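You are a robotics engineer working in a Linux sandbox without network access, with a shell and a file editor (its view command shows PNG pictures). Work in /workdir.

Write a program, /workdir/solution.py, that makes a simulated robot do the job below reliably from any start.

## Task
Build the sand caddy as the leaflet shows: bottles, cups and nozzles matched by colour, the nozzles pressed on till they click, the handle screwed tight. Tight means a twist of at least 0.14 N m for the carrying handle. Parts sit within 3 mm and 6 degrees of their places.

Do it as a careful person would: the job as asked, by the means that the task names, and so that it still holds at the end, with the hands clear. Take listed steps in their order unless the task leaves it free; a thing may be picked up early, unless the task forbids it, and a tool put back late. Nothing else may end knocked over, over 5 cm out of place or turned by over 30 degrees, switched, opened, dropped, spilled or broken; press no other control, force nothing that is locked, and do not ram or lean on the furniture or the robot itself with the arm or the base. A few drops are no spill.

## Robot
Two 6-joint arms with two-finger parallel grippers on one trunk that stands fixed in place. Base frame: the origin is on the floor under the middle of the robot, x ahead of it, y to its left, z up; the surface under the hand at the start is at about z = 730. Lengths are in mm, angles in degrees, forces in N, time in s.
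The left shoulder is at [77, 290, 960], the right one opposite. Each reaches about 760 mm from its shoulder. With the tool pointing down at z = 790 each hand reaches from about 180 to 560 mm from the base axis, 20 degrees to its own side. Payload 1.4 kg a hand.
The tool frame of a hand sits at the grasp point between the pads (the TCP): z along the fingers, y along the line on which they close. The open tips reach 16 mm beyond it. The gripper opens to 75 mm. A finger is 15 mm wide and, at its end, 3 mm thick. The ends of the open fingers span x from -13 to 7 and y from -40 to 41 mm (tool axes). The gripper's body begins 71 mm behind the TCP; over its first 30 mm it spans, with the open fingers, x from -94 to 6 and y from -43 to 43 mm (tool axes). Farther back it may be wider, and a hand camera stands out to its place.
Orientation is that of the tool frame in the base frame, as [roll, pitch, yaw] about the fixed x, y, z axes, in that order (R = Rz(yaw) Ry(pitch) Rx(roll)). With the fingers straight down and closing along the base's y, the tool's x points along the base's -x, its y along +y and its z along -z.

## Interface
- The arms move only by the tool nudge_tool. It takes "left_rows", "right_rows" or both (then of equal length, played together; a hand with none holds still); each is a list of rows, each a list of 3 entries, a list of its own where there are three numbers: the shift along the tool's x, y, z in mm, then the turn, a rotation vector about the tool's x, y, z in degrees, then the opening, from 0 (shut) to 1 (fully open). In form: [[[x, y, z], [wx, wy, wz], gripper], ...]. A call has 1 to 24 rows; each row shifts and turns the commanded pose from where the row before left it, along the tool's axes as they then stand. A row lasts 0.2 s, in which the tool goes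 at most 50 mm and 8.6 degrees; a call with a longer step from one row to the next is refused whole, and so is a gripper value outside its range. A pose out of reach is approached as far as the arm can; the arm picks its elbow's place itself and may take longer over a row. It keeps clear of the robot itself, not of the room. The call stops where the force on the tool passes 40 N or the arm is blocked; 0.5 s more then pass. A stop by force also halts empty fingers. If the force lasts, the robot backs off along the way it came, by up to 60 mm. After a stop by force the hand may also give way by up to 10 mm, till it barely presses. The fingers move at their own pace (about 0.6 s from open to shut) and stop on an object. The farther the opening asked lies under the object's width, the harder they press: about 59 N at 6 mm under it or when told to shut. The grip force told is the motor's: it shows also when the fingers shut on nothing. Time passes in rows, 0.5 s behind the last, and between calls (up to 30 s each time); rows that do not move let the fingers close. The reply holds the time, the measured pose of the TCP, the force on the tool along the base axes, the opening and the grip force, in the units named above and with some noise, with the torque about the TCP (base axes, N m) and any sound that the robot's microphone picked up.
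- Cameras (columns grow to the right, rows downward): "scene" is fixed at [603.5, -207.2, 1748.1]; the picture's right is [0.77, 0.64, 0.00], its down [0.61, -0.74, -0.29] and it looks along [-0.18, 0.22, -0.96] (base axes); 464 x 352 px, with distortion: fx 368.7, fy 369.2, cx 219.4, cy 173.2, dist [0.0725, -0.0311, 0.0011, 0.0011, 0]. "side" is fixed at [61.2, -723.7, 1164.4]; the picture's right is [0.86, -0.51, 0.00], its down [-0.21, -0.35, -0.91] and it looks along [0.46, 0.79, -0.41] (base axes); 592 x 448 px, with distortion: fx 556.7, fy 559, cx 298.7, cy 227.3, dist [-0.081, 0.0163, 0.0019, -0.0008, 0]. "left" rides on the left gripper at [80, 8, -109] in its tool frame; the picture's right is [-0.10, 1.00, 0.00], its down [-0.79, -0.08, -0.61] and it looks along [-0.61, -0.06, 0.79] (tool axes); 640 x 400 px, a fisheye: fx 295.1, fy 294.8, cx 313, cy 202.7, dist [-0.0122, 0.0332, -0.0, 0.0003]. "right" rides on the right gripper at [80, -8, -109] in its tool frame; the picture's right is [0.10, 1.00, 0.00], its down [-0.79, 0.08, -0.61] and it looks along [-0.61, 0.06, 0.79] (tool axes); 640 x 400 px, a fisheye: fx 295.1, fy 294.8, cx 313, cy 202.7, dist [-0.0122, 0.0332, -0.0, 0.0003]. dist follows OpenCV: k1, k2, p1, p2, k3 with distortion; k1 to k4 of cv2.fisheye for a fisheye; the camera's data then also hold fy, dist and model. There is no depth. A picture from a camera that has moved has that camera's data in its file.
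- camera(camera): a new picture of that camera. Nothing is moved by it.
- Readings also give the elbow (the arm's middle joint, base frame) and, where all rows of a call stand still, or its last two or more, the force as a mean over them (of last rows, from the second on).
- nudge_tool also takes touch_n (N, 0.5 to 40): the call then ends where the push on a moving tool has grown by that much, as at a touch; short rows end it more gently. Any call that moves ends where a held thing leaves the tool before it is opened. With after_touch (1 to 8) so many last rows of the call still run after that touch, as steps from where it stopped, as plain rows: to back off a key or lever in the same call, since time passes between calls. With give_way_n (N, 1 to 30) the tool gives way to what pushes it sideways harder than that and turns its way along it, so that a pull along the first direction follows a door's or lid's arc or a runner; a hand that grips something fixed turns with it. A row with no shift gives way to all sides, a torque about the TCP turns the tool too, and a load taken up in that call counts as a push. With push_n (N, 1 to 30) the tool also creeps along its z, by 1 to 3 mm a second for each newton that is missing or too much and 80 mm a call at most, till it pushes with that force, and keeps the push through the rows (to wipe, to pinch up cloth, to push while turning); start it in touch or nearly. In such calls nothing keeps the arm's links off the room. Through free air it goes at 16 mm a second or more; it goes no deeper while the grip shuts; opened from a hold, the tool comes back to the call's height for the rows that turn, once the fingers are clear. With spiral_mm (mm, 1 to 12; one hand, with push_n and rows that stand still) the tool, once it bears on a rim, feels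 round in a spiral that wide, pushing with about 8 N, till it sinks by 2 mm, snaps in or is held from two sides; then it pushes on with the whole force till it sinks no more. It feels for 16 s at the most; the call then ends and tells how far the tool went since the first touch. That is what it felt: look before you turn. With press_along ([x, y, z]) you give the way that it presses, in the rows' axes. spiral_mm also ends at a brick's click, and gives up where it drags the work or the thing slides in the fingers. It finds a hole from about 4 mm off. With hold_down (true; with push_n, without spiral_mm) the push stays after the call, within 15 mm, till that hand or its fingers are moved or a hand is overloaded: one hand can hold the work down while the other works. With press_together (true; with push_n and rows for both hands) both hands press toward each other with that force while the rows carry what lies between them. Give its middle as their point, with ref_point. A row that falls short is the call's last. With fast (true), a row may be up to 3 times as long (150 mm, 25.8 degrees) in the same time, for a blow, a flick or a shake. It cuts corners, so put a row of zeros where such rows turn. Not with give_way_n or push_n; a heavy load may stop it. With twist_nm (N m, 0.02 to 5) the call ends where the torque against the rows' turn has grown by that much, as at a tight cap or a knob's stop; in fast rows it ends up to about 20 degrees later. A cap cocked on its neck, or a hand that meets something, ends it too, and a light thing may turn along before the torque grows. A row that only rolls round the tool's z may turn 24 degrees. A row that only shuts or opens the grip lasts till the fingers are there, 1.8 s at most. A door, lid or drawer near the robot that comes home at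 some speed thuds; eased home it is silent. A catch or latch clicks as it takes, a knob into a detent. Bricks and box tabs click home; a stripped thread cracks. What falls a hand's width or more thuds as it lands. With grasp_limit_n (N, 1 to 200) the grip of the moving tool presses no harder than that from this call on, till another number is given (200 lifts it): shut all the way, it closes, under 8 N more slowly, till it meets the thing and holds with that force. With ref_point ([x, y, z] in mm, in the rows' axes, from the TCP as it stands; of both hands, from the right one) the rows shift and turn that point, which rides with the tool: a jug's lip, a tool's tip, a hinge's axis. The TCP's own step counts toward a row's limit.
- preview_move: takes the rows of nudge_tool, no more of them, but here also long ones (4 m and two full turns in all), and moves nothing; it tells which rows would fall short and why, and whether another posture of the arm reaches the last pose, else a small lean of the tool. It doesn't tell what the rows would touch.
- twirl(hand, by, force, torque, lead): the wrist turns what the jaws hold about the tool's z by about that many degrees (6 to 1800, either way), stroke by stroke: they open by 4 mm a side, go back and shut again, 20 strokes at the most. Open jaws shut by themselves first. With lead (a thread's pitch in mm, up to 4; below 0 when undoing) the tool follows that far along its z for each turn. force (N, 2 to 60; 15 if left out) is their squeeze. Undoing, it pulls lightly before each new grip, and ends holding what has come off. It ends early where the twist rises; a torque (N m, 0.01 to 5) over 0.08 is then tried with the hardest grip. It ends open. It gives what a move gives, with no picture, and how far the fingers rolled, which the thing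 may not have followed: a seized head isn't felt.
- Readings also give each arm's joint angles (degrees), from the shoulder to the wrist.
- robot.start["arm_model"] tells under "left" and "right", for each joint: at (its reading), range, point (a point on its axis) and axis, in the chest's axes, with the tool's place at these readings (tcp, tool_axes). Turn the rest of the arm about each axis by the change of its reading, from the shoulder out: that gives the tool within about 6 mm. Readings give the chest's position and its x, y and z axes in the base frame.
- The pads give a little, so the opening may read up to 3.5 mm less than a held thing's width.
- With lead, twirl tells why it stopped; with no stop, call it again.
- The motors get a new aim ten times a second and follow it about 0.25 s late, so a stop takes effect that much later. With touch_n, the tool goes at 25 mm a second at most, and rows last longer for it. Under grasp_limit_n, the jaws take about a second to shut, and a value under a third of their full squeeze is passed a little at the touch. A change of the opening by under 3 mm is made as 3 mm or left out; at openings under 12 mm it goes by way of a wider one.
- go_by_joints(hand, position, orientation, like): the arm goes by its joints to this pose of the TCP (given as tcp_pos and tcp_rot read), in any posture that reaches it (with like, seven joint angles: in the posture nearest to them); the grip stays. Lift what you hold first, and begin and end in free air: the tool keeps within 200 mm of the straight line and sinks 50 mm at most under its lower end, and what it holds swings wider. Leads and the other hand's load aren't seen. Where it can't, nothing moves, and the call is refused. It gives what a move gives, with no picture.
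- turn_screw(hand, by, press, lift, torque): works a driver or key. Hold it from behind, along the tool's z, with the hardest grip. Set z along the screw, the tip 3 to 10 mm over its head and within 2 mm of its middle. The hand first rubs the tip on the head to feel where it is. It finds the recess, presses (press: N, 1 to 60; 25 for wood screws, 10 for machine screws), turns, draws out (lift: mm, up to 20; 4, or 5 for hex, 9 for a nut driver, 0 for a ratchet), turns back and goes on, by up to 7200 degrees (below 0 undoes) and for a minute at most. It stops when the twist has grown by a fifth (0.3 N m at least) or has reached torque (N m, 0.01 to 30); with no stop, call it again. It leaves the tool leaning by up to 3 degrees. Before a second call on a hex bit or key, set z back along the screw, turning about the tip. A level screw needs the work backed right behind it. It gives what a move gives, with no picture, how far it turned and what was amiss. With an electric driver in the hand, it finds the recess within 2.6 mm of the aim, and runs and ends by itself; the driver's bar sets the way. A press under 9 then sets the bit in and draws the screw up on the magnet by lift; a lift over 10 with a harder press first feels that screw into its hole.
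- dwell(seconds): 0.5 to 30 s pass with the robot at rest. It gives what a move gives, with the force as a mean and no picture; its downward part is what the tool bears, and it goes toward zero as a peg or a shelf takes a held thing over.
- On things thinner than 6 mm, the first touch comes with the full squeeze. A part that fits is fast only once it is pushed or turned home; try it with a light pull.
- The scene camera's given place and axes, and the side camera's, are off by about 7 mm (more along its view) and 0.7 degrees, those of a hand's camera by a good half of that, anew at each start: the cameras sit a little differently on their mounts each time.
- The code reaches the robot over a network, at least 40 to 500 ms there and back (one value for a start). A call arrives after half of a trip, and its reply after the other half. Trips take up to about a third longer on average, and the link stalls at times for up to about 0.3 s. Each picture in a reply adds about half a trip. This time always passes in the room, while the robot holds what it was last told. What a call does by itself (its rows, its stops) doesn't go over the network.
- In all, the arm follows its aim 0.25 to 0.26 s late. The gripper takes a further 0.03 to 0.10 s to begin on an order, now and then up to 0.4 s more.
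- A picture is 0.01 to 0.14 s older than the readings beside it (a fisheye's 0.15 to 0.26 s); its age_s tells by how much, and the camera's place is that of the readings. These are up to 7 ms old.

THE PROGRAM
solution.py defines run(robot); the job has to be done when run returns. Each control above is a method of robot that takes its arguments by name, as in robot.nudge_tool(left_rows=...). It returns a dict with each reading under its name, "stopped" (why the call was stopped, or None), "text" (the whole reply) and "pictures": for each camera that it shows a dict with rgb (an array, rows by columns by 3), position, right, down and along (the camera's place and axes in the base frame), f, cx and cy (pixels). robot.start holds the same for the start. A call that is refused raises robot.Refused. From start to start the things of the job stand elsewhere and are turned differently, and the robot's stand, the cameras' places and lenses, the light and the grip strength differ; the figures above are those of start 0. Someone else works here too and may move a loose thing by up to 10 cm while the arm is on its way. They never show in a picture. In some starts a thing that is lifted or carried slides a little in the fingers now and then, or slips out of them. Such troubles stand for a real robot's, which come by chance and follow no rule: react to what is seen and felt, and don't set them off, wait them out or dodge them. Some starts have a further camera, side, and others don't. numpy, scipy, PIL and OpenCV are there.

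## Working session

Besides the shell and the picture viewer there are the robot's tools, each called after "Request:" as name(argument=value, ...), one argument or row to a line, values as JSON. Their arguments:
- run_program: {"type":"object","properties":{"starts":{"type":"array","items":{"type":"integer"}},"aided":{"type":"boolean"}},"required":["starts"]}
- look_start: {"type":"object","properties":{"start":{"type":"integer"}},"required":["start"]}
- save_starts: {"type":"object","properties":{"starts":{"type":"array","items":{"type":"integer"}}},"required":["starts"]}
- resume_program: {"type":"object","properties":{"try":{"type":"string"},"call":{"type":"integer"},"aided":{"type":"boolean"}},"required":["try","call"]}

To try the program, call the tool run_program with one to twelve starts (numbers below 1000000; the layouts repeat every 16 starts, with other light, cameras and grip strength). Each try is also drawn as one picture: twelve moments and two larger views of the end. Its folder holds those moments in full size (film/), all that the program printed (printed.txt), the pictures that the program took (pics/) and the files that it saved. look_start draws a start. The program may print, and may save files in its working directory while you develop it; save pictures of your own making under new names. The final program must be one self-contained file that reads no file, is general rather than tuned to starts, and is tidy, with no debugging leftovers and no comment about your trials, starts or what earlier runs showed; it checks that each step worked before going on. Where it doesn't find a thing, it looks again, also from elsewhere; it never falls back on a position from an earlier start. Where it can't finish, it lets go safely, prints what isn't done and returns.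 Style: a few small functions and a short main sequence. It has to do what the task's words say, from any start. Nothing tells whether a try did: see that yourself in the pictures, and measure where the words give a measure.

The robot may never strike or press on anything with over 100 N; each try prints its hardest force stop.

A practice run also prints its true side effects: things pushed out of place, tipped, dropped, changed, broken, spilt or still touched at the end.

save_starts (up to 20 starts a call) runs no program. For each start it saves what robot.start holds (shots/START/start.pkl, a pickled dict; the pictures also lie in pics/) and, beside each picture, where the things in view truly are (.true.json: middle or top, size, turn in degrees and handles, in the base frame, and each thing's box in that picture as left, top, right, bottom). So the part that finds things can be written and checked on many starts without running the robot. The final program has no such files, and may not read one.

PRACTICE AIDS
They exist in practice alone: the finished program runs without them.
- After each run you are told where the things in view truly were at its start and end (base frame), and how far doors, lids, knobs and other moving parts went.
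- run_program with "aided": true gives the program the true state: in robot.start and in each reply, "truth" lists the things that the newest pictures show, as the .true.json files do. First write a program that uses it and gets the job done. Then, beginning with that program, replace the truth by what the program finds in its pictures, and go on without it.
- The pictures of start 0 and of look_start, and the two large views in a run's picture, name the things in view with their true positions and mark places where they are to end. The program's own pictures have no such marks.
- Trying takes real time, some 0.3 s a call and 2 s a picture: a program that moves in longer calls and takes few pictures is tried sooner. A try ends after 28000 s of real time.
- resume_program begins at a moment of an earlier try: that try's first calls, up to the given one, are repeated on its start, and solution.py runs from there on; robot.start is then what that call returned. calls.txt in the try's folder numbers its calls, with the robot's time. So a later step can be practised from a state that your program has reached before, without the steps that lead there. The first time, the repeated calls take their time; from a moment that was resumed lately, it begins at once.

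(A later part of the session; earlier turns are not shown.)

```bash
cd /workdir && cat src/a_geometry.py src/d_scene.py src/e_handling.py
```

```text
"""Build the sand caddy: bottles into their cups, nozzles onto the bottles, the handle onto the stud.

Every part is a turned shape whose outline is fitted to the hand cameras' pictures. The same fits
calibrate the arms, whose true poses differ from their readings. Lengths are in mm, angles in degrees.
"""
from contextlib import suppress

import cv2
import numpy as np
from numpy.linalg import inv, norm
from scipy.ndimage import gaussian_filter1d
from scipy.spatial.transform import Rotation

COLOURS = ["red", "yellow", "green", "blue", "purple"]  # the cups, anticlockwise
TABLE = 730.0
CUP_RING, CUP_FLOOR, CUP_RIM = 56.0, 14.0, 31.4
STUD_TOP, COLLAR_TOP, COLLAR_WIDTH, THREAD = 34.0, 20.0, 22.0, 4.0
SHOULDER, BOTTLE_TOP, HANDLE_TOP = 68.2, 77.0, 157.0
UP = np.array([0.0, 0.0, 1.0])


class Failure(Exception):
    """A step that could not be done."""


# ---------------------------------------------------------------- rigid motions

def pose(turn=(0, 0, 0), at=(0, 0, 0)):
    """A 4x4 pose from a rotation (vector or matrix) and a place."""
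    turn = np.asarray(turn, float)
    result = np.eye(4)
    result[:3, :3] = turn if turn.ndim == 2 else cv2.Rodrigues(np.radians(turn))[0]
    result[:3, 3] = at
    return result


def step(change):
    """The pose of a shift and a rotation vector, given as six numbers."""
    return pose(change[3:], change[:3])


def change(motion):
    """The six numbers of a pose: the reverse of step."""
    return np.r_[motion[:3, 3], Rotation.from_matrix(motion[:3, :3]).as_rotvec(degrees=True)]


def apply(motion, points):
    return np.asarray(points, float) @ motion[:3, :3].T + motion[:3, 3]


def shifted(start, by):
    return pose(at=by) @ start


def between(start, goal, part):
    return start @ step(change(inv(start) @ goal) * part)


def lean_of(upright):
    """How far a pose's z axis is from the vertical."""
    return np.degrees(np.arccos(np.clip(upright[2, 2], -1, 1)))


def pointing(heading, tilt, at=(0, 0, 0)):
    """A tool pose whose fingers point down, tilted forward along the heading."""
    return pose((0, 0, heading), at) @ pose((0, 180 - tilt, 0))


def heading_of(tool):
    return np.degrees(np.arctan2(-tool[0, 1], tool[1, 1]))


def block(low, high, spacing=16):
    """A grid of points that fills a box."""
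    axes = [np.linspace(a, b, int((b - a) / spacing) + 2) for a, b in zip(low, high)]
    return np.stack(np.meshgrid(*axes), -1).reshape(-1, 3)


# ---------------------------------------------------------------- the parts

class Lathe:
    """A turned surface, from profile points (radius, height, paint of the face that starts there)."""

    def __init__(self, *profile):
        self.points = np.array([point[:2] for point in profile], float)
        self.paints = np.array([point[2] for point in profile[:-1]], "U12")
        self.start, self.run = self.points[:-1], np.diff(self.points, axis=0)
        self.run[self.run[:, 1] == 0, 1] = 0.01
        self.middle = UP * (self.points[:, 1].min() + self.points[:, 1].max()) / 2
        self.reach = norm(self.points - self.middle[1:], axis=1).max()

    def hit(self, eye, rays):
        """For each ray, the distance (in ray lengths) to the surface and the paint there."""
        slope = np.where(np.abs(rays[:, 2:]) < 1e-6, 1e-6, rays[:, 2:])
        near, span = (self.start[:, 1] - eye[2]) / slope, self.run[:, 1] / slope
        p, q = eye[:2] + near[..., None] * rays[:, None, :2], span[..., None] * rays[:, None, :2]
        a = (q * q).sum(2) - self.run[:, 0] ** 2
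        b = (p * q).sum(2) - self.start[:, 0] * self.run[:, 0]
        c = (p * p).sum(2) - self.start[:, 0] ** 2
        with np.errstate(all="ignore"):
            root = np.sqrt(b * b - a * c)
            along = np.stack([(root - b) / a, (-root - b) / a])
            depth = near + along * span
            depth = np.where((along >= 0) & (along <= 1) & (depth > 0), depth, np.inf).min(0)
        return depth.min(1), self.paints[depth.argmin(1)]

    def lines(self, eye, spacing):
        """Points and tangents on every line that may show as an edge from the eye."""
        points, tangents = [], []
        facing = np.arctan2(eye[1], eye[0])
        for radius, height in self.points[self.points[:, 0] > 0]:
            angle = facing + np.linspace(0, 2 * np.pi, int(2 * np.pi * radius / spacing) + 4, endpoint=False)
            points.append(np.c_[radius * np.cos(angle), radius * np.sin(angle), np.full(len(angle), height)])
            tangents.append(np.c_[-np.sin(angle), np.cos(angle), 0 * angle])
        for (radius, height), (widen, rise) in zip(self.start, self.run):
            count = int(abs(rise) / spacing * norm(eye[:2]) / norm(eye - UP * height))
            cosine = (radius + widen / rise * (eye[2] - height)) / (norm(eye[:2]) + 1e-9)
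            if count and abs(cosine) < 1:
                for angle in facing + np.arccos(cosine) * np.array([-1, 1]):
                    out = np.array([np.cos(angle), np.sin(angle), 0])
                    line = widen * out + rise * UP
                    points.append(radius * out + height * UP + np.outer((np.arange(count) + 0.5) / count, line))
                    tangents.append(np.tile(line / norm(line), (count, 1)))
        return np.vstack(points), np.vstack(tangents)


class Thing:
    """A part of the caddy. Its place is relative to its carrier: a hand, another part or (None) the room."""

    def __init__(self, kind, colour, surfaces, lying=None):
        self.kind, self.surfaces, self.profile = kind, surfaces, surfaces[0][0].points
        self.colour, self.name = colour, f"{colour} {kind}" if colour in COLOURS else kind
        self.paint = f"{colour} sand" if kind == "bottle" else colour
        self.radius, self.height = self.profile.max(0)
        self.width = COLLAR_WIDTH if kind == "foot" else 2 * self.radius  # where the fingers take it
        self.lying, self.upset = lying, False  # its lean when it lies, and whether it may have fallen over
        self.carrier, self.place, self.berth = None, None, None  # a berth is a point on the table where it is worked on
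        self.base, self.home, self.entry = None, None, None  # what it goes on, its place there, how deep it goes on

    @property
    def pose(self):
        return self.place if self.carrier is None else self.carrier.pose @ self.place

    @property
    def middle(self):
        return apply(self.pose, UP * self.height / 2)

    @property
    def seat(self):
        return (self.base.pose @ self.home)[:3, 3]

    def put(self, where, carrier=None):
        self.carrier, self.place = carrier, where if carrier is None else inv(carrier.pose) @ where

    def stances(self, headings):
        """The leans and headings in which it has to be looked for."""
        return [(0, 0)] + [(self.lying, heading) for heading in headings if self.upset]

    def resting(self, point, lean=0, heading=0, floor=TABLE + 3):
        """Its pose when it touches the floor with its middle over a point, leaning along a heading."""
        turn = pose((0, 0, heading)) @ pose((0, lean, 0))
        lowest = (self.profile @ [-abs(turn[2, 0]), turn[2, 2]]).min()
        return shifted(turn, (*(point[:2] - turn[:2, 2] * self.height / 2), floor - lowest))


def cup_place(colour):
    """The middle of a cup's floor on the foot."""
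    angle = np.radians(72 * COLOURS.index(colour))
    return pose(at=(CUP_RING * np.cos(angle), CUP_RING * np.sin(angle), CUP_FLOOR))


def make_foot():
    rim = CUP_RIM - CUP_FLOOR
    cups = [(Lathe((21.05, 0, c), (21.05, rim, c), (17.75, rim, c), (17.75, 0, c)), cup_place(c)) for c in COLOURS]
    disc = Lathe((85, 0, "plain"), (85, CUP_FLOOR, "plain"), (11, CUP_FLOOR, "plain"), (11, COLLAR_TOP, "plain"),
                 (4, COLLAR_TOP, "plain"), (4, STUD_TOP, "plain"), (0, STUD_TOP, ""))
    return Thing("foot", None, [(disc, pose()), *cups])


def make_bottle(c):
    sand = f"{c} sand"
    shape = Lathe((0, 0, sand), (15.5, 0, sand), (16.4, 1, sand), (16.4, 59.6, "white"), (17, 63, "white"), (13, SHOULDER, "white"),
                  (9, SHOULDER, "white"), (9, 75, "white"), (7, BOTTLE_TOP, "white"), (0, BOTTLE_TOP, ""))
    return Thing("bottle", c, [(shape, pose())], 90)


def make_nozzle(c):
    shape = Lathe((0, 0, c), (12.3, 0, c), (12.3, 11.7, c), (11, 13.2, c), (5.95, 13.2, c), (2.1, 31, c), (0, 31, ""))
    return Thing("nozzle", c, [(shape, pose())], 90)


def make_handle():
    shape = Lathe((0, 0, "plain"), (11, 0, "plain"), (11, 14, "plain"), (10.5, 14, "wood"), (7.4, 29, "wood"), (7.4, 121, "wood"),
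                  (11, 129, "wood"), (17, 133, "wood"), (17, 152, "wood"), (12, HANDLE_TOP, "wood"), (0, HANDLE_TOP, ""))
    return Thing("handle", "wood", [(shape, pose())], 87.4)


def make_parts():
    """The foot, and the parts that go on it in the leaflet's order."""
    foot, handle = make_foot(), make_handle()
    bottles, nozzles = [make_bottle(c) for c in COLOURS[::-1]], [make_nozzle(c) for c in COLOURS[::-1]]
    for bottle, nozzle in zip(bottles, nozzles):
        bottle.base, bottle.home, bottle.entry = foot, cup_place(bottle.colour), CUP_RIM - CUP_FLOOR
        nozzle.base, nozzle.home, nozzle.entry = bottle, pose(at=UP * SHOULDER), BOTTLE_TOP - SHOULDER
    handle.base, handle.home, handle.entry = foot, pose(at=UP * COLLAR_TOP), STUD_TOP - COLLAR_TOP
    return foot, bottles, nozzles, handle


# ---------------------------------------------------------------- seeing where things are

# how far a thing may be from where it is thought to be: shifts and turns (a carried thing's in its own axes)
STILL = (0, 0, 0, 0, 0, 0)
RESTING, LYING = (2, 2, 0.5, 0, 0, 0), (2, 2, 1, 1, 1, 4)
ROUGH, LYING_ROUGH = (12, 12, 2, 0, 0, 0), (12, 12, 2, 3, 3, 20)
FOOT_RESTING, FOOT_ROUGH = (1.5, 1.5, 0, 0, 0, 1), (12, 12, 0, 0, 0, 8)
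SEATED, HELD, SLID = (0.8, 0.8, 0, 0, 0, 0), (2, 0.5, 1, 1, 2, 0), (5, 1, 5, 2, 8, 0)
# what counts as seen: the least number of border points, and the share of them that has to lie on edges
SEEN = {"foot": (100, 0.55), "bottle": (55, 0.42), "nozzle": (25, 0.6), "handle": (70, 0.55)}
NEAR, FAR = (6, 4, 2.5, 2), (16, 11, 7, 4, 2.5, 2)  # how many pixels an edge is sought from its border, round by round
NEAR_EDGE = 170  # where the table begins


class Sighting:
    """One picture fitted with the arm's errors and the places of some things ({thing: spread}) as unknowns.

    The first of these things is the one sought; with a guess, the fit takes it from that place.
    """

    def __init__(self, arm, picture, loose, reaches=NEAR, guess=None):
        self.arm, self.sought = arm, next(iter(loose))
        self.loose = {thing: np.flatnonzero(spread) for thing, spread in loose.items()}
        self.before = {thing: thing.place for thing in arm.things if thing.place is not None}
        if guess is not None:
            self.before[self.sought] = guess
        spreads = np.concatenate([np.array(spread, float)[self.loose[thing]] for thing, spread in loose.items()])
        mean = np.r_[arm.errors, 0 * spreads]
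        covariance = np.diag(np.r_[0 * arm.errors, spreads ** 2])
        covariance[:len(arm.errors), :len(arm.errors)] = arm.doubt
        mean[PASSING] = covariance[PASSING] = covariance[:, PASSING] = 0
        covariance[PASSING, PASSING] = np.diag(ERROR_SPREAD[PASSING] ** 2)

        def borders(x):
            scene = dict(zip(self.before, self.in_camera(x, self.before)))
            return [outline(picture, scene, thing) for thing in loose]

        self.x, self.covariance, counts = fit(picture, borders, lambda x: self.in_camera(x, loose), mean, covariance, reaches)
        self.match = {thing: matched / max(shown, SEEN[thing.kind][0]) for thing, (shown, matched) in zip(loose, counts)}
        if guess is not None and self.sought.kind == "bottle" and self.sought.carrier is None:
            self.match[self.sought] *= sand_colour(picture, *self.in_camera(self.x, [self.sought])) == self.sought.colour
        self.score, self.support = self.match[self.sought], counts[0][1]

    def places(self, x):
        places, first = dict(self.before), len(self.arm.errors)
        for thing, free in self.loose.items():
            move = np.zeros(6)
            move[free] = x[first:first + len(free)]
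            middle = places[thing] @ pose(at=UP * thing.height / 2)
            axes = middle if thing.carrier else pose(at=middle[:3, 3])
            places[thing], first = axes @ step(move) @ inv(axes) @ places[thing], first + len(free)
        return places

    def in_camera(self, x, things):
        hand, places = self.arm.true(self.arm.links, x[:len(self.arm.errors)]), self.places(x)

        def where(thing):
            if not isinstance(thing, Thing):
                return hand if thing is self.arm else pose() if thing is None else thing.pose
            return where(thing.carrier) @ places[thing]

        back = inv(hand @ self.arm.mount)
        return [back @ where(thing) for thing in things]

    def sees(self, thing):
        return self.match[thing] > SEEN[thing.kind][1]

    def accept(self):
        """Take over the fit if it shows the thing sought. Tells whether it does."""
        if self.sees(self.sought):
            count, places = len(self.arm.errors), self.places(self.x)
            for thing in self.loose:
                thing.place = places[thing]
            self.arm.errors, self.arm.doubt = self.x[:count], self.covariance[:count, :count]
        return self.sees(self.sought)


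def best_of(sightings):
    return max(sightings, key=lambda sighting: sighting.score)


def look(arm, loose, reaches=NEAR):
    return Sighting(arm, arm.picture(), loose, reaches).accept()


def on_plane(arm, picture, pixel, height):
    """Where a pixel's ray meets a level plane; None if that is not on the table's reachable part."""
    camera = arm.pose @ arm.mount
    ray = camera[:3, :3] @ picture.ray(pixel)
    if ray[2] > -0.1:
        return None
    point = camera[:3, 3] + ray * (height - camera[2, 3]) / ray[2]
    return point if NEAR_EDGE < point[0] < 680 else None


def guess_foot(arm, picture, height):
    """The foot's pose from the ring of coloured patches at a height above the table, or None."""
    spots = {colour: [point[:2] for point in (on_plane(arm, picture, middle, TABLE + height) for middle, _ in picture.blobs(colour)[:8])
                      if point is not None] for colour in COLOURS}
    cups = {colour: complex(*cup_place(colour)[:2, 3]) for colour in COLOURS}
    spots = [(cups[colour], complex(*spot)) for colour in COLOURS for spot in spots[colour]]
    best = []
    for cup_a, spot_a in spots:
        for cup_b, spot_b in spots:
            if cup_a != cup_b and abs(abs(spot_b - spot_a) / abs(cup_b - cup_a) - 1) < 0.2:
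                turn = (spot_b - spot_a) / (cup_b - cup_a)
                agree = [(cup, spot) for cup, spot in spots if abs(spot_a + (cup - cup_a) * turn - spot) < 17]
                best = max(best, agree, key=lambda pairs: len({cup for cup, _ in pairs}))
    if len({cup for cup, _ in best}) < 4:
        return None
    cups, spots = np.array(best).T
    turn = np.angle(np.vdot(cups - cups.mean(), spots - spots.mean()))
    middle = spots.mean() - cups.mean() * np.exp(1j * turn)
    return pose((0, 0, np.degrees(turn)), (middle.real, middle.imag, TABLE))


def far_limit(lean):
    """How far ahead the hands can take a thing that stands, or one that lies."""
    return 570 if lean else 610


def colour_patches(arm, picture, thing):
    """Poses in which a thing may stand or, if it is upset, lie: judged by the patches of its colour."""
    poses = []
    for middle, _ in picture.blobs(thing.paint)[:8]:
        for lean, heading in thing.stances(range(0, 360, 30)):
            point = on_plane(arm, picture, middle, TABLE + (thing.radius if lean else 0.4 * thing.height))
            if point is not None and point[0] < far_limit(lean) and norm(point - arm.pose[:3, 3]) < 400:
                rest = thing.resting(point, lean, heading)
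                poses.append(shifted(rest, rest[:3, 2] * [1, 1, 0] * thing.height / 6))  # its colour is near its bottom
    return poses


def shaft_edges(arm, picture, handle):
    """Poses in which the handle may stand or, if it is upset, lie: judged by the contrast along both its sides."""
    back, heights, found = inv(arm.pose @ arm.mount), np.linspace(20, 145, 10)[:, None], []
    radii = np.interp(heights, handle.profile[:, 1], handle.profile[:, 0])
    grid = block((NEAR_EDGE, -300, 0), (far_limit(0), 300, 0), 4)[::2] + arm.pose[:3, 3] * [0, 1, 0]
    for lean, heading in handle.stances(range(0, 360, 7)):
        rest, points = handle.resting(np.zeros(2), lean, heading), grid[grid[:, 0] < far_limit(lean)]
        middles = apply(back, points[:, None] + apply(rest, heights * UP)).astype(np.float32)
        across = np.cross(middles, (back @ rest)[:3, 2].astype(np.float32))
        across /= norm(across, axis=2, keepdims=True)
        score = 1
        for side in (-1, 1):
            inner, outer = (picture.pixels(middles + np.float32(side * (radii + by)) * across) for by in (-3, 3))
            shown = picture.sample(inner, picture.clear) & picture.sample(outer, picture.clear)
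            inner, outer = picture.sample(inner), picture.sample(outer)
            score = score * (np.minimum(norm(inner - outer, axis=2), 30) * likeness(inner, "wood") * shown).mean(1)
        for _ in range(3):
            found.append((score.max(), shifted(rest, points[score.argmax()])))
            score = score * (norm(points - points[score.argmax()], axis=1) > 25)
    return [guess for _, guess in found[:3] + sorted(found[3:], key=lambda pair: -pair[0])[:10]]


def lies(place):
    return lean_of(place) > 45


def spot(arm, picture, thing, thorough=False):
    """Place a loose thing by a picture: where it was, or else anywhere. Tells whether it shows.

    A lying thing can have a standing one's outline, so a thorough look weighs all poses, the known one favoured.
    """
    sightings = []
    if thing.place is not None:
        sightings.append(Sighting(arm, picture, {thing: LYING if lies(thing.place) else RESTING}, FAR))
        if sightings[0].sees(thing):
            sightings[0].score += 0.1
            if not thorough or sightings[0].score > 1:
                return sightings[0].accept()
    others = [other for other in arm.things if other is not thing and other.place is not None]
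    guesses = [guess for guess in (shaft_edges if thing.kind == "handle" else colour_patches)(arm, picture, thing)
               if all(norm((other.middle - apply(guess, UP * thing.height / 2))[:2]) > other.radius for other in others)]
    if thing.upset and thing.base in others:
        guesses.append(thing.base.pose @ thing.home)
    sightings += [Sighting(arm, picture, {thing: LYING_ROUGH if lies(guess) else ROUGH}, FAR, guess) for guess in guesses]
    return bool(sightings) and best_of(sightings).accept()


def survey(arm, wanted):
    """Place the wanted things, and the other loose parts in view, by a new picture. Returns the ones that show."""
    picture, back = arm.picture(), inv(arm.pose @ arm.mount)
    loose = [thing for thing in arm.things if thing.base and thing.carrier is None]
    in_view = [thing for thing in loose if thing.place is not None and thing not in wanted
               and picture.shows(picture.pixels(apply(back, [thing.middle])))[0] and norm(apply(back, thing.middle)) < 400]
    return [thing for thing in [*wanted, *in_view] if spot(arm, picture, thing, thing.upset and thing in wanted)]


# ---------------------------------------------------------------- moving among the things

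BLADE = np.linspace(FINGER, np.roll(FINGER, 1, axis=0), 4).reshape(-1, 3)
GRIP_HEIGHT = {"bottle": 58, "nozzle": 21, "handle": 146}  # where the grasp point goes, above a standing thing's bottom
PINCHED = {"bottle": 54, "nozzle": 6, "handle": 143}  # where along its axis the pads take it
LIFT = {"bottle": (90, 85), "nozzle": (40, 45), "handle": (25, 105)}  # the room needed above where it stood and its seat
RIGHTING = {"bottle": 14, "nozzle": 38, "handle": 0}  # a lean from which it falls back onto its bottom
VIEWS = np.array([(540, 310), (330, 330), (520, 130), (330, 130), (430, 360), (430, 220)])  # points on an arm's side
SLACK = 18  # how much wider than a thing the fingers open
SIDE_ROOM = 190  # how far the hand may go out beyond the outermost part


def clearance(arm, tool, opening, ignored=None):
    """How far the hand at a pose, with its load, stays from the other things."""
    blade = BLADE + [0, opening / 2, 0]
    points = [HAND_BULK, blade, blade * [1, -1, 1]]
    if arm.load:
        half = 0.8 * arm.load.radius
        points.append(apply(arm.load.place, block((-half, -half, 0), (half, half, arm.load.height))))
    points, least = apply(tool, np.vstack(points)), np.inf
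    for thing in arm.things:
        if thing.place is not None and thing.carrier is not arm and thing is not ignored:
            local = apply(inv(thing.pose), points)
            gaps = np.c_[norm(local[:, :2], axis=1) - thing.radius, np.maximum(local[:, 2] - thing.height, -local[:, 2])]
            least = min(least, (norm(np.maximum(gaps, 0), axis=1) + np.minimum(gaps.max(1), 0)).min())
    return least


def cross_over(arm, goal, floor):
    """Go up, across and down to a pose, as low as the things on the way allow, but not under the floor."""
    start, first = arm.pose, None
    with suppress(Failure):
        for height in max(start[2, 3], goal[2, 3], floor) + np.arange(0, 260, 15):
            first, last = (arm.solve(arm.within_reach(shifted(end, UP * (height - end[2, 3])))) for end in (start, goal))
            gaps = [clearance(arm, arm.true(angles), arm.opening) for angles in np.linspace(first, last, 25)]
            if min(gaps) >= min(20, gaps[0] - 2, gaps[-1] - 2) > 5:
                break
    if first is None:
        first, last = arm.links, arm.solve(arm.within_reach(goal))
    count = int(max(norm((arm.true(last) - arm.true(first))[:3, 3]) / 26, np.abs(last - first).max() / 4.5)) + 1
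    eased = (1 - np.cos(np.linspace(0, np.pi, count + 1))) / 2
    if not arm.glide(*[arm.true(first + (last - first) * part) for part in eased], goal, pace=44):
        raise Failure(f"the {arm.side} hand was stopped on its way")


def park(arm):
    berth = pointing(0, 10, (300, 1.1 * arm.base[1], TABLE + 240))
    if norm(change(inv(berth) @ arm.pose)) > 30:
        cross_over(arm, berth, TABLE + 240)


def travel(arm, goal, floor=TABLE):
    """Go to a pose, with the other arm out of the way."""
    park(arm.other)
    cross_over(arm, goal, floor)


def view(arm, point, height, tilt=15, turn=0):
    """A hand pose at a height above the table from which the camera looks at a point just beyond the fingertips."""
    tool = pointing(arm.bearing(point) + turn, tilt, (*point[:2], TABLE + height))
    return arm.within_reach(shifted(tool, tool[:3, 0] * [1, 1, 0] * 0.35 * height))


def search(arm, *wanted):
    """Look over the table from one place after another, the arm's own side first, till some things are found."""
    for looker in (arm, arm.other, arm, arm.other):
        for _ in VIEWS:
            point = VIEWS[looker.views_taken % len(VIEWS)] * [1, np.sign(looker.base[1])]
            looker.views_taken += 1
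            travel(looker, view(looker, point, 225, 5, -looker.bearing(point)), TABLE + 225)
            found = survey(looker, wanted)
            wanted = [thing for thing in wanted if thing not in found]
            if not wanted:
                return
        for thing in wanted:
            thing.upset = True
    raise Failure(f"the {wanted[0].name} is nowhere to be seen")


def clearest(arm, options, thing, rise, ignored=None):
    """Of (cost, pose) options for handling a thing, the best one to come down to: clear of others and within reach."""
    side = np.sign(arm.base[1])
    wall = max([330, *(side * other.middle[1] for other in arm.things if other.place is not None)]) + SIDE_ROOM

    def worth(option):
        cost, tool = option
        gaps = [clearance(arm, shifted(tool, UP * up), thing.width + SLACK, ignored) for up in (0, 25, 50)]
        return min(18, wall - (side * apply(tool, HAND_BULK)[:, 1]).max(), *gaps) - cost

    for _, tool in sorted(options, key=worth, reverse=True):
        way_down = [shifted(tool, UP * up) for up in (rise, rise / 2, 0)]
        if all(map(arm.reaches, way_down)) and arm.may_go(*way_down):
            return tool
    raise Failure(f"the {arm.side} hand finds no way to reach with the {thing.name}")


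def standing_grasps(arm, thing):
    """Grasps with their costs, which are high where the thing could not be put on its seat that way."""
    def placeable(tilt):
        over = thing.seat + UP * GRIP_HEIGHT[thing.kind]
        tools = (pointing(arm.bearing(over) + turn, tilt, over) for turn in (0, 60, -60, 100, -100))
        return any(arm.reaches(tool) and arm.reaches(shifted(tool, UP * LIFT[thing.kind][1])) for tool in tools)

    point = apply(thing.pose, UP * GRIP_HEIGHT[thing.kind])
    costs = {tilt: 0.3 * abs(tilt - 12) + (0 if placeable(tilt) else 20) for tilt in (-28, -20, -12, -5, 3, 12, 18, 24, 30, 36)}
    return [(cost + 0.05 * abs(turn), pointing(arm.bearing(point) + turn, tilt, point))
            for tilt, cost in costs.items() for turn in range(-80, 81, 20)]


def lying_grasps(thing):
    """Grasps across a lying thing with their costs, which are low where the hand has little to turn to stand it up."""
    point, (x, y, _) = apply(thing.pose, UP * PINCHED[thing.kind]), thing.pose[:3, 2]
    options = []
    for heading, way in ((np.degrees(np.arctan2(y, x)), -1), (np.degrees(np.arctan2(-y, -x)), 1)):
        for tilt in range(-32, 45, 4):
            for askew in (0, 15, -15, 30, -30):
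                tool = pointing(heading + askew, tilt, point) @ pose(at=(0, 0, thing.radius - 21))
                options.append((0.2 * (44 - way * tilt + abs(askew)), tool))
    return options


def grip(arm, thing, grasp):
    """Go to a grasp and shut the fingers, which centres the thing between them. Tells whether they hold it."""
    arm.glide(grasp, pace=10)
    arm.settle(grasp, within=1.4)
    arm.set_opening(0)
    if not arm.grips(thing):
        arm.set_opening(thing.width + SLACK)
        return False
    seen, pinched = inv(arm.pose) @ thing.pose, UP * PINCHED[thing.kind]
    pitch = np.degrees(np.arctan2(seen[0, 2], seen[2, 2]))
    thing.carrier, thing.place = arm, pose((0, pitch, 0), apply(seen, pinched) * [1, 0, 1]) @ pose(at=-pinched)
    return True


def let_go(arm, thing, place, carrier=None):
    thing.carrier, thing.place = carrier, place
    arm.set_opening(thing.width + SLACK)
    arm.glide(arm.within_reach(shifted(arm.pose, UP * (thing.height - GRIP_HEIGHT[thing.kind] + 36))))


def pick_up(arm, thing):
    """Look at a thing from near by and, if it is where it was, pick it up. Tells whether the hand has it."""
    planned, fallen = thing.pose, lies(thing.pose)
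    options = lying_grasps(thing) if fallen else standing_grasps(arm, thing)
    grasp = clearest(arm, options, thing, 50 if fallen else LIFT[thing.kind][0], thing)
    arm.grip = (thing.width + SLACK) / 75
    travel(arm, shifted(grasp, UP * (thing.height - GRIP_HEIGHT[thing.kind] + 32)))
    if thing not in survey(arm, [thing]):
        thing.place = None
        return False
    ends = UP * [[0], [thing.height]]
    if norm(apply(thing.pose, ends) - apply(planned, ends), axis=1).max() > 12:
        return False
    moved = apply(thing.pose, UP * PINCHED[thing.kind]) - apply(planned, UP * PINCHED[thing.kind])
    if not grip(arm, thing, shifted(grasp, moved)):
        thing.place, thing.upset = None, True
        return False
    arm.glide(shifted(arm.pose, UP * 25), pace=10, rest=0)
    return True


def set_down(arm, thing):
    """Put the held thing on the bare table: standing if the hand can turn that far, else lying handy for that."""
    righting, lying = RIGHTING[thing.kind], thing.lying
    points = [np.array([x, np.sign(arm.base[1]) * y]) for x in (260, 295) for y in range(190, 400, 60)]
    options = [(0.2 * abs(lean), thing.resting(point, lean, arm.bearing(point) + turn, TABLE) @ inv(thing.place))
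               for lean in {0, righting / 2, -righting / 2, righting, -righting, lying, -lying}
               for turn in (80, -80, 45, -45, 0) for point in points]
    tool = clearest(arm, options, thing, 50)
    travel(arm, shifted(tool, UP * 30), TABLE + 110)
    arm.glide(shifted(tool, -2 * UP), pace=4)
    where = tool @ thing.place
    let_go(arm, thing, where if lies(where) else thing.resting(thing.middle, floor=TABLE))


def nearer(arm, thing):
    """The arm, or the other one if that is clearly nearer to a thing."""
    return arm.other if norm(thing.middle - arm.base) > norm(thing.middle - arm.other.base) + 60 else arm


def take(arm, thing):
    """Get a thing upright into the hand that is nearer to it. Returns that arm."""
    for _ in range(10):
        if thing.place is None:
            search(arm, thing)
        arm = nearer(arm, thing)
        if pick_up(arm, thing):
            if not lies(thing.pose):
                return arm
            set_down(arm, thing)
    raise Failure(f"the {thing.name} could not be taken")


def holding(thing, at, heading):
    """The hand pose that has the held thing upright with its bottom at a point."""
    hand = inv(thing.place)
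    return pose((0, 0, heading - heading_of(hand)), at) @ hand
```

```bash
cd /workdir && cat src/b_vision.py && cat dev.py edit.py full.py
```

```text
# ---------------------------------------------------------------- pictures

# paint: its direction in the plane of log(red / green) and log(blue / green), the tolerance, the least strength
PAINTS = {"red": (0, 22, 0.3), "yellow": (-82, 11, 0.5), "green": (-140, 29, 0.25), "blue": (120, 24, 0.22),
          "purple": (62, 24, 0.25), "wood": (-57, 18, 0.25), "red sand": (-3, 22, 0.2), "yellow sand": (-79, 12, 0.3),
          "green sand": (-138, 26, 0.16), "blue sand": (107, 24, 0.13), "purple sand": (58, 20, 0.15)}
# a finger's outline in tool axes (y counts from its pad): down the outer side, round the tip, up the pad's far edge
FINGER = np.array([[8.39, 22.18, -54.76], [8.0, 8.73, -21.36], [7.75, 6.21, -14.6], [7.26, 2.62, 7.92], [7.6, 1.26, 12.3],
                   [4.9, 0, 15.02], [-5.29, 0, 15.23], [-17.5, 0, 1.72], [-32.47, 0, -22.28], [-49.64, 0, -47.31]])


def chroma(rgb):
    logs = np.log(np.maximum(rgb, 0) + 6)
    return logs[..., 0] - logs[..., 1], logs[..., 2] - logs[..., 1]


def likeness(rgb, paint):
    """How much colours look like a paint, from 0 to 1."""
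    red, blue = chroma(rgb)
    hue, tolerance, strength = PAINTS[paint]
    off = (np.degrees(np.arctan2(blue, red)) - hue + 180) % 360 - 180
    return np.clip(2 - 1.2 * np.abs(off) / tolerance, 0, 1) * np.clip(2 * np.hypot(red, blue) / strength - 1, 0, 1)


def bounds(inner, outer, paint):
    """How much the colours on the two sides of an edge look like the border of a paint, from 0 to 1."""
    inside, outside = (red + 1j * blue for red, blue in (chroma(inner), chroma(outer)))
    if paint == "finger":
        return np.clip((105 - inner.max(2)) / 25, 0, 1) * (outer.sum(2) > 1.2 * inner.sum(2))
    if paint == "wood":
        return likeness(inner, paint)
    if paint == "white":
        return np.clip(2.5 - abs(inside) / 0.07, 0, 1) * np.clip(0.5 + abs(outside) / 0.3, 0, 1)
    if paint.endswith("sand"):  # a bottle's glossy wall takes on some of the colour behind it
        hue, _, strength = PAINTS[paint]
        pure = 2.4 * strength * np.exp(1j * np.radians(hue))
        share = (inside - outside) * np.conj(pure - outside) / (abs(pure - outside) + 0.05) / abs(pure)
        tinted = np.clip(8 * (inside / pure).real, 0, 1) * np.clip(4 - 4 * (outside / pure).real, 0, 1)
        return tinted * np.clip(5 * share.real - 0.5, 0, 1) * np.clip(3 - abs(np.angle(share, deg=True)) / 15, 0, 1)
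    as_strong = np.clip(2 * abs(outside) / (abs(inside) + 1e-6) - 0.6, 0, 1)
    return likeness(inner, paint) * (1 - 0.9 * likeness(outer, paint) * as_strong)


def balanced(rgb):
    """The picture without its colour cast, judged by its grey things."""
    sample = cv2.GaussianBlur(rgb, (0, 0), 1.5)[::3, ::3].reshape(-1, 3)
    tints = np.stack(chroma(sample[(sample.max(1) > 30) & (sample.max(1) < 245)]), 1)
    cast = np.zeros(2)
    for window in (0.2, 0.14, 0.1, 0.07, 0.07):
        grey = tints[norm(tints - cast, axis=1) < window]
        cast = grey.mean(0) if len(grey) else cast
    return rgb / np.exp([cast[0], 0, cast[1]]).astype(np.float32)


class Picture:
    """A hand camera's picture. Points and rays are in the camera's frame."""

    def __init__(self, data):
        self.rgb = balanced(np.asarray(data["rgb"], np.float32))
        self.focal, self.centre = np.array([data["f"], data["fy"]]), np.array([data["cx"], data["cy"]])
        self.lens = np.array(data["dist"], float)
        self.clear = np.zeros(self.rgb.shape[:2], np.uint8)
        cv2.circle(self.clear, tuple(int(c) for c in self.centre), int(1.12 * self.focal[0]), 1, -1)
        self.clear[:4] = self.clear[-4:] = self.clear[:, :4] = self.clear[:, -4:] = 0

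    def pixels(self, points):
        out = np.maximum(norm(points[..., :2], axis=-1), 1e-9)
        angle = np.arctan2(out, points[..., 2])
        bent = angle * np.polyval([*self.lens[::-1], 1], angle * angle)
        return points[..., :2] * (bent / out)[..., None] * self.focal + self.centre

    def ray(self, pixel):
        flat = (np.asarray(pixel) - self.centre) / self.focal
        angles = np.linspace(0, 1.5, 300)
        angle = np.interp(norm(flat), angles * np.polyval([*self.lens[::-1], 1], angles ** 2), angles)
        return np.r_[flat / (norm(flat) + 1e-9) * np.sin(angle), np.cos(angle)]

    def sample(self, pixels, image=None):
        """The picture's (or another layer's) values at a grid of pixels."""
        pixels = pixels.astype(np.float32)
        return cv2.remap(self.rgb if image is None else image, pixels[..., 0], pixels[..., 1], cv2.INTER_LINEAR)

    def shows(self, pixels):
        return self.sample(pixels[None], self.clear)[0] > 0 if len(pixels) else np.zeros(0, bool)

    def hide_gripper(self, tool, opening):
        body = [[8, y, -60] for y in (-70, -35, 0, 35, 70)] + [[30, y, -110] for y in (70, 0, -70)]
        finger = np.vstack([[8, 32, -64], FINGER, [-85, 0, -62], [8, 0, -75]]) + [0, opening / 2, 0]
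        for corners in (np.array(body), finger, finger * [1, -1, 1]):
            shape = self.pixels(apply(tool, corners)).round().astype(np.int32)
            cv2.fillPoly(self.clear, [shape], 0)
            cv2.polylines(self.clear, [shape], True, 0, 5)

    def blobs(self, paint):
        """The middles and areas of the patches of a paint, largest first."""
        mask = (likeness(cv2.GaussianBlur(self.rgb, (0, 0), 1), paint) > 0.7).astype(np.uint8) & self.clear
        _, _, stats, middles = cv2.connectedComponentsWithStats(mask)
        found = sorted(zip(middles[1:], stats[1:, cv2.CC_STAT_AREA]), key=lambda blob: -blob[1])
        return [blob for blob in found if blob[1] >= 15]

    def edges(self, pixels, normals, paints, reach):
        """How far along each normal the edge of its paint lies, and how clear that edge is (0 to 1)."""
        offsets = np.arange(-round(reach) - 4, round(reach) + 4.01, 0.5)
        line = pixels[:, None] + offsets[:, None] * normals[:, None]
        across = normals[:, None, ::-1] * [1, -1]
        colours = sum(self.sample(line + side * across) for side in (-1, 0, 1)) / 3
        vivid = colours - 0.6 * colours.mean(2, keepdims=True)
        slope = 2 * norm(gaussian_filter1d(vivid, 1.6, axis=1, order=1, mode="nearest"), axis=2)
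        smooth = gaussian_filter1d(colours, 1.5, axis=1, mode="nearest")
        inner, outer = smooth[:, 4:-12], smooth[:, 13:-3]
        fitting = np.zeros(inner.shape[:2])
        for paint in set(paints):
            fitting[paints == paint] = bounds(inner[paints == paint], outer[paints == paint], paint)
        before, here, after, offsets = slope[:, 7:-9], slope[:, 8:-8], slope[:, 9:-7], offsets[8:-8]
        score = np.sqrt(here) * fitting * (here >= before) * (here > after) * (1 - 0.4 * (offsets / reach) ** 2)
        best = np.arange(len(score)), score.argmax(1)
        finer = 0.25 * (before - after)[best] / np.minimum((before - 2 * here + after)[best], -1e-6)
        found = (score[best] > 0) & (fitting[best] > 0.4) & (here[best] > 2.5)
        return np.where(found, offsets[best[1]] + finer, 0), found * np.clip(here[best] / 8, 0, 1)


def sand_colour(picture, bottle):
    """The colour of the sand in a bottle at a pose, allowing for the ground that its wall mirrors; None if hidden."""
    eye, tints = inv(bottle)[:3, 3], []
    for radius, heights, arc in ((16.4, (53, 55, 57), 0.8), (32, (0,), 1.8)):
        angles = np.arctan2(eye[1], eye[0]) + np.linspace(-arc, arc, 11)
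        pixels = picture.pixels(apply(bottle, [(radius * np.cos(a), radius * np.sin(a), z) for a in angles for z in heights]))
        if picture.shows(pixels).mean() < 0.4:
            return None
        tints.append(complex(*chroma(np.median(picture.sample(pixels[None])[0, picture.shows(pixels)], axis=0))))
    return max(COLOURS, key=lambda c: ((tints[0] - 0.4 * tints[1]) * np.exp(-1j * np.radians(PAINTS[f"{c} sand"][0]))).real)


def cast(scene, rays):
    """What rays from the camera meet in a scene {thing: pose}: its number in the scene, the paint and the depth."""
    who, paints, depths = np.full(len(rays), -1), np.full(len(rays), "", "U12"), np.full(len(rays), np.inf)
    for number, (thing, where) in enumerate(scene.items()):
        for lathe, offset in thing.surfaces:
            near = np.flatnonzero(norm(np.cross(rays, apply(where @ offset, lathe.middle)), axis=1)
                                  < lathe.reach * norm(rays, axis=1))
            if len(near):
                back = inv(where @ offset)
                depth, paint = lathe.hit(back[:3, 3], rays[near] @ back[:3, :3].T)
                first = depth < depths[near]
                who[near[first]], paints[near[first]], depths[near[first]] = number, paint[first], depth[first]
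    return who, paints, depths


def outline(picture, scene, thing):
    """The visible borders of a thing's paints: points (in its frame), their pixels' outward normals, the paints."""
    where, number = scene[thing], list(scene).index(thing)
    points, tangents = [], []
    for lathe, offset in thing.surfaces:
        if set(lathe.paints) != {"plain"}:
            on, along = lathe.lines(inv(where @ offset)[:3, 3], np.clip(norm(where[:3, 3]) / 110, 1.2, 4))
            points.append(apply(offset, on))
            tangents.append(along @ (where @ offset)[:3, :3].T)
    points, tangents = np.vstack(points), np.vstack(tangents)
    seen = apply(where, points)
    side = np.cross(seen, tangents)
    side /= norm(side, axis=1, keepdims=True) + 1e-9
    (who_a, paint_a, depth_a), (who_b, paint_b, depth_b) = cast(scene, seen - 0.03 * side), cast(scene, seen + 0.03 * side)
    own_a = (who_a == number) & (paint_a != "plain") & (np.abs(depth_a - 1) < 0.03)
    own_b = (who_b == number) & (paint_b != "plain") & (np.abs(depth_b - 1) < 0.03)
    own_a &= ~(own_b & (paint_a == "white"))
    pixels = picture.pixels(seen)
    normals = (picture.pixels(seen + 0.1 * tangents) - pixels)[:, ::-1] * [1, -1]
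    normals /= norm(normals, axis=1, keepdims=True) + 1e-12
    outward = ((picture.pixels(seen + 0.1 * side) - pixels) * normals).sum(1) * np.where(own_a, 1, -1)
    differ = paint_a.astype("U3") != paint_b.astype("U3")  # a cup and the sand of its colour look too much alike
    keep = differ & (own_a | own_b) & picture.shows(pixels)
    return points[keep], (normals * np.sign(outward)[:, None])[keep], np.where(own_a, paint_a, paint_b)[keep]


def fit(picture, borders, locate, mean, covariance, reaches):
    """Find the unknowns that lay borders on the picture's edges.

    borders(x) lists groups of (points, normals, paints); locate(x) gives each group's pose in the camera's frame.
    Returns the unknowns, their covariance and, for each group, how many points show and how many lie on an edge.
    """
    x, prior = mean.copy(), inv(covariance)
    for reach in reaches:
        groups = borders(x)
        normals, paints = np.vstack([group[1] for group in groups]), np.concatenate([group[2] for group in groups])
        if not len(paints):
            return mean, covariance, [(0, 0)] * len(groups)

        def pixels(at):
            return picture.pixels(np.vstack([apply(where, group[0]) for where, group in zip(locate(at), groups)]))

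        here = pixels(x)
        offsets, clarity = picture.edges(here, normals, paints, reach)
        slopes = np.array([((pixels(x + 0.01 * unit) - here) * normals).sum(1) / 0.01 for unit in np.eye(len(x))]).T
        move = np.zeros(len(x))
        for scale in reach * np.array([1, 0.5, 0.3, 0.3]):
            weights = clarity / (1 + ((slopes @ move - offsets) / scale) ** 2) ** 2 / (1.5 * scale) ** 2
            information = slopes.T @ (slopes * weights[:, None]) + prior
            move = np.linalg.solve(information, slopes.T @ (weights * offsets) + prior @ (mean - x))
        x = x + move
    on_edge = (clarity > 0) & (np.abs(slopes @ move - offsets) < 1.1)
    parts = np.split(on_edge, np.cumsum([len(group[0]) for group in groups])[:-1])
    return x, inv(information), [(len(part), int(part.sum())) for part in parts]


def find_mount(picture, mount, opening):
    """The camera's true pose in the tool's frame, from the fingers' outline in its picture."""
    ends = FINGER + [0, opening / 2, 0]
    points = np.linspace(ends[:-1], ends[1:], 15)[1::2].reshape(-1, 3)
    tangents = np.tile(np.diff(ends, axis=0), (7, 1))
    points, tangents = np.vstack([points, points * [1, -1, 1]]), np.vstack([tangents, tangents * [-1, 1, -1]])

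    def locate(x):
        return [inv(mount @ step(x))]

    def borders(x):
        seen, further = (picture.pixels(apply(locate(x)[0], points + part * tangents)) for part in (0, 0.01))
        normals = (further - seen)[:, ::-1] * [-1, 1]
        return [(points, normals / norm(normals, axis=1, keepdims=True), np.full(len(points), "finger"))]

    spread = np.diag(np.square([2, 2, 5, 0.3, 0.3, 0.3]))
    x, _, [(shown, matched)] = fit(picture, borders, locate, np.zeros(6), spread, (22, 16, 12, 8, 5, 3, 2, 2))
    return mount @ step(x), matched / shown


"""Development hooks: logs every call, keeps the truth, draws the fits."""
import numpy as np, pickle, cv2, os, time, core
from core import *
np.set_printoptions(precision=2,suppress=True,linewidth=220)
LOG=open('dev.txt','a',buffering=1)
def log(*a): print(*a,file=LOG)
class Spy:
    def __init__(s,robot): s.r=robot; s.start=robot.start; s.Refused=robot.Refused; s.truth={}; s.n=0; s.note(robot.start); s.t=robot.start.get('t',0); s.pic=None
    def note(s,r):
        for t in r.get('truth') or []: s.truth[t['name']]=t
    def __getattr__(s,name):
        def call(**kw):
            r=getattr(s.r,name)(**kw); s.note(r); s.n+=1; s.t=r.get('t',s.t)
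            if name=='camera': s.pic=r['pictures']; return r
            extra=[l for l in r['text'].split('\n') if not l.startswith(('t:','left_','right_','chest','left joints allow','right joints allow','stops so far','head pan'))]
            if (extra and extra!=['every row is in reach']) or r['stopped']: log('   !!',s.n,name,r['stopped'],extra)
            return r
        return call
    def true(s,thing):
        n={'foot':'caddy foot','handle':'carrying handle'}.get(thing.name,thing.name.replace('bottle','sand bottle')); t=s.truth.get(n)
        return t and (t['centre'],t['yaw'],t['tilt'],t['foot_top_z'])
_init=Sighting.__init__; count=[0]; DRAW=[True]
def init(self,arm,picture,loose,reaches=NEAR,guess=None):
    t0=time.process_time(); _init(self,arm,picture,loose,reaches,guess); self.picture=picture; self.dt=time.process_time()-t0
    if guess is None or self.sought.kind=='foot': report(self)
def report(self,tag='fit'):
    count[0]+=1; arm,picture,loose=self.arm,self.picture,self.loose; mv=self.x[27:]
    log(f'   {tag} {count[0]} call {getattr(arm.robot,"n",0)}',' '.join(f'{t.name}:{self.match[t]:.2f}' for t in loose),'moved',mv,'pass',self.x[PASSING][:3],f'{self.dt:.1f}s')
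    if DRAW[0]:
        im=cv2.resize(np.clip(picture.rgb,0,255).astype(np.uint8)[...,::-1],None,fx=2,fy=2,interpolation=cv2.INTER_CUBIC)
        scene=dict(zip(self.before,self.in_camera(self.x,self.before)))
        for t in loose:
            p,n,pa=outline(picture,scene,t)
            if not len(p): continue
            uv=picture.pixels(apply(scene[t],p)); off,w=picture.edges(uv,n,pa,2)
            for u,o,ww in zip(uv,off,w): cv2.circle(im,tuple(((u+.5)*2-.5).round().astype(int).tolist()),1,(255,255,255) if ww>0 and abs(o)<1.1 else (0,0,255),-1)
        os.makedirs('fit',exist_ok=True); cv2.imwrite(f'fit/{count[0]:03d}.jpg',im,[cv2.IMWRITE_JPEG_QUALITY,85])
Sighting.__init__=init
_best=core.best_of
def best_of(ss):
    ss=list(ss); b=_best(ss); report(b,f'best of {len(ss)} (lean {lean_of(b.places(b.x)[b.sought]):.0f})'); return b
core.best_of=best_of
def state(arm,tag=''):
    p=arm.pose; log(f'{tag} call {arm.robot.n} t={arm.robot.t} {arm.side} at',p[:3,3],'head',round(heading_of(p),1),'tilt',round(180-lean_of(p),1),'lead',arm.command-arm.motors,'F',arm.force,'T',arm.torque,'open',arm.opening,arm.squeeze)
_glide=Arm.glide
def glide(self,*goals,**kw):
    r=_glide(self,*goals,**kw); log('   glide call',self.robot.n,'t',self.robot.t,'to',goals[-1][:3,3],'miss',self.pose[:3,3]-goals[-1][:3,3],'dq',self.links-self.solve(goals[-1]),'lead',self.command-self.links,'trim',self.trim); return r
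Arm.glide=glide
_picture=Arm.picture
def picture(self):
    p=_picture(self); robot=self.robot; os.makedirs('obs',exist_ok=True); others=[self.other]
    for a in [self,*others]: a.robot=None
    pickle.dump((self,{**{k:v for k,v in robot.pic[self.side].items() if k!='rgb'},'jpg':cv2.imencode('.png',np.asarray(robot.pic[self.side]['rgb'])[...,::-1])[1]},dict(robot.truth)),open(f'obs/{robot.n:03d}.pkl','wb'))
    for a in [self,*others]: a.robot=robot
    return p
Arm.picture=picture
_lower=core.lower
def lower(arm,thing,heading,aim):
    r=_lower(arm,thing,heading,aim); ax=pose((0,0,heading))[:3,:3]
    log(f'LOWER {thing.name} call {arm.robot.n} aim',(aim-thing.seat)@ax,'at',(thing.pose[:3,3]-thing.seat)@ax,f'sunk {r:.2f} lean {lean_of(thing.pose):.1f} F',arm.force); return r
core.lower=lower
_lead=Arm.lead_for
def lead_for(arm,force,point):
    t=[t for t in arm.things if t.carrier is arm]
    if t and t[0].base: log(f'   push {force} call {arm.robot.n} now at',t[0].pose[:3,3]-t[0].seat,'F',arm.force,'T',arm.torque,'open',arm.opening)
    return _lead(arm,force,point)
Arm.lead_for=lead_for
_put_on=core.put_on; ARMS=[]
_arm_init=Arm.__init__
def arm_init(self,*a): _arm_init(self,*a); ARMS.append(self)
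Arm.__init__=arm_init
def put_on(arm,thing,foot):
    save(ARMS,'before_'+thing.name.replace(' ','_')); r=_put_on(arm,thing,foot); log('PLACED',thing.name,'call',arm.robot.n,'t',arm.robot.t,arm.robot.true(thing),'base',arm.robot.true(thing.base)); return r
core.put_on=put_on
_swing=core.swing
def swing(arm,point,turn):
    r=_swing(arm,point,turn); log('SWING',turn,'call',arm.robot.n,'miss',arm.pose[:3,3]-point,'F',arm.force,'T',arm.torque,'open',arm.opening,arm.squeeze); return r
core.swing=swing
_print=print
def cprint(*a): _print(*a); log('PRINT',*a)
core.print=cprint
def save(arms,tag):
    robot=arms[0].robot
    for a in arms: a.robot=None
    pickle.dump((robot.n,arms),open(f'{tag}.pkl','wb'))
    for a in arms: a.robot=robot
    log('SAVED',tag,'call',robot.n,'t',robot.t)
def load(robot,path):
    robot.n,arms=pickle.load(open('/workdir/runs/'+path+'.pkl','rb'))
    for a in arms: a.robot=robot; a.clicked=False; a.views_taken=getattr(a,'views_taken',0)
    ARMS[:]=arms
    f,B,N,H=make_parts(); arms[0].other,arms[1].other=arms[1],arms[0]
    for t,new in zip(arms[0].things,[f,*B,*N,H]):
        for k,v in vars(new).items():
            if k not in ('carrier','place','base') and (k!='upset' or k not in vars(t)): setattr(t,k,v)
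    return arms

def wrap(name):
    f=getattr(core,name)
    def g(arm,thing,*a):
        log(name.upper(),thing.name,'call',arm.robot.n,arm.side,'est',None if thing.place is None else (thing.middle,round(lean_of(thing.pose))),'true',arm.robot.true(thing))
        r=f(arm,thing,*a); log('  ',name,'->',r,'call',arm.robot.n,'est',None if thing.place is None else (thing.middle,round(lean_of(thing.pose))),'true',arm.robot.true(thing),'tool',round(heading_of(arm.pose)),round(180-lean_of(arm.pose))); return r
    setattr(core,name,g)
for name in ('pick_up','set_down','grip'): wrap(name)
def sub(p,*pairs):
    p='src/'+p if '/' not in p and not p.startswith('exp') and p!='dev.py' else p
    s=open(p).read()
    for a,b in pairs:
        assert a in s,(p,a); s=s.replace(a,b)
    open(p,'w').write(s)
def cut(p,a,b,new):
    p='src/'+p if not p.startswith('exp') else p; s=open(p).read(); i=s.index(a); j=s.index(b,i) if b else len(s)
    open(p,'w').write(s[:i]+new+s[j:])
from dev import *
def run(robot): core.run(Spy(robot))
```

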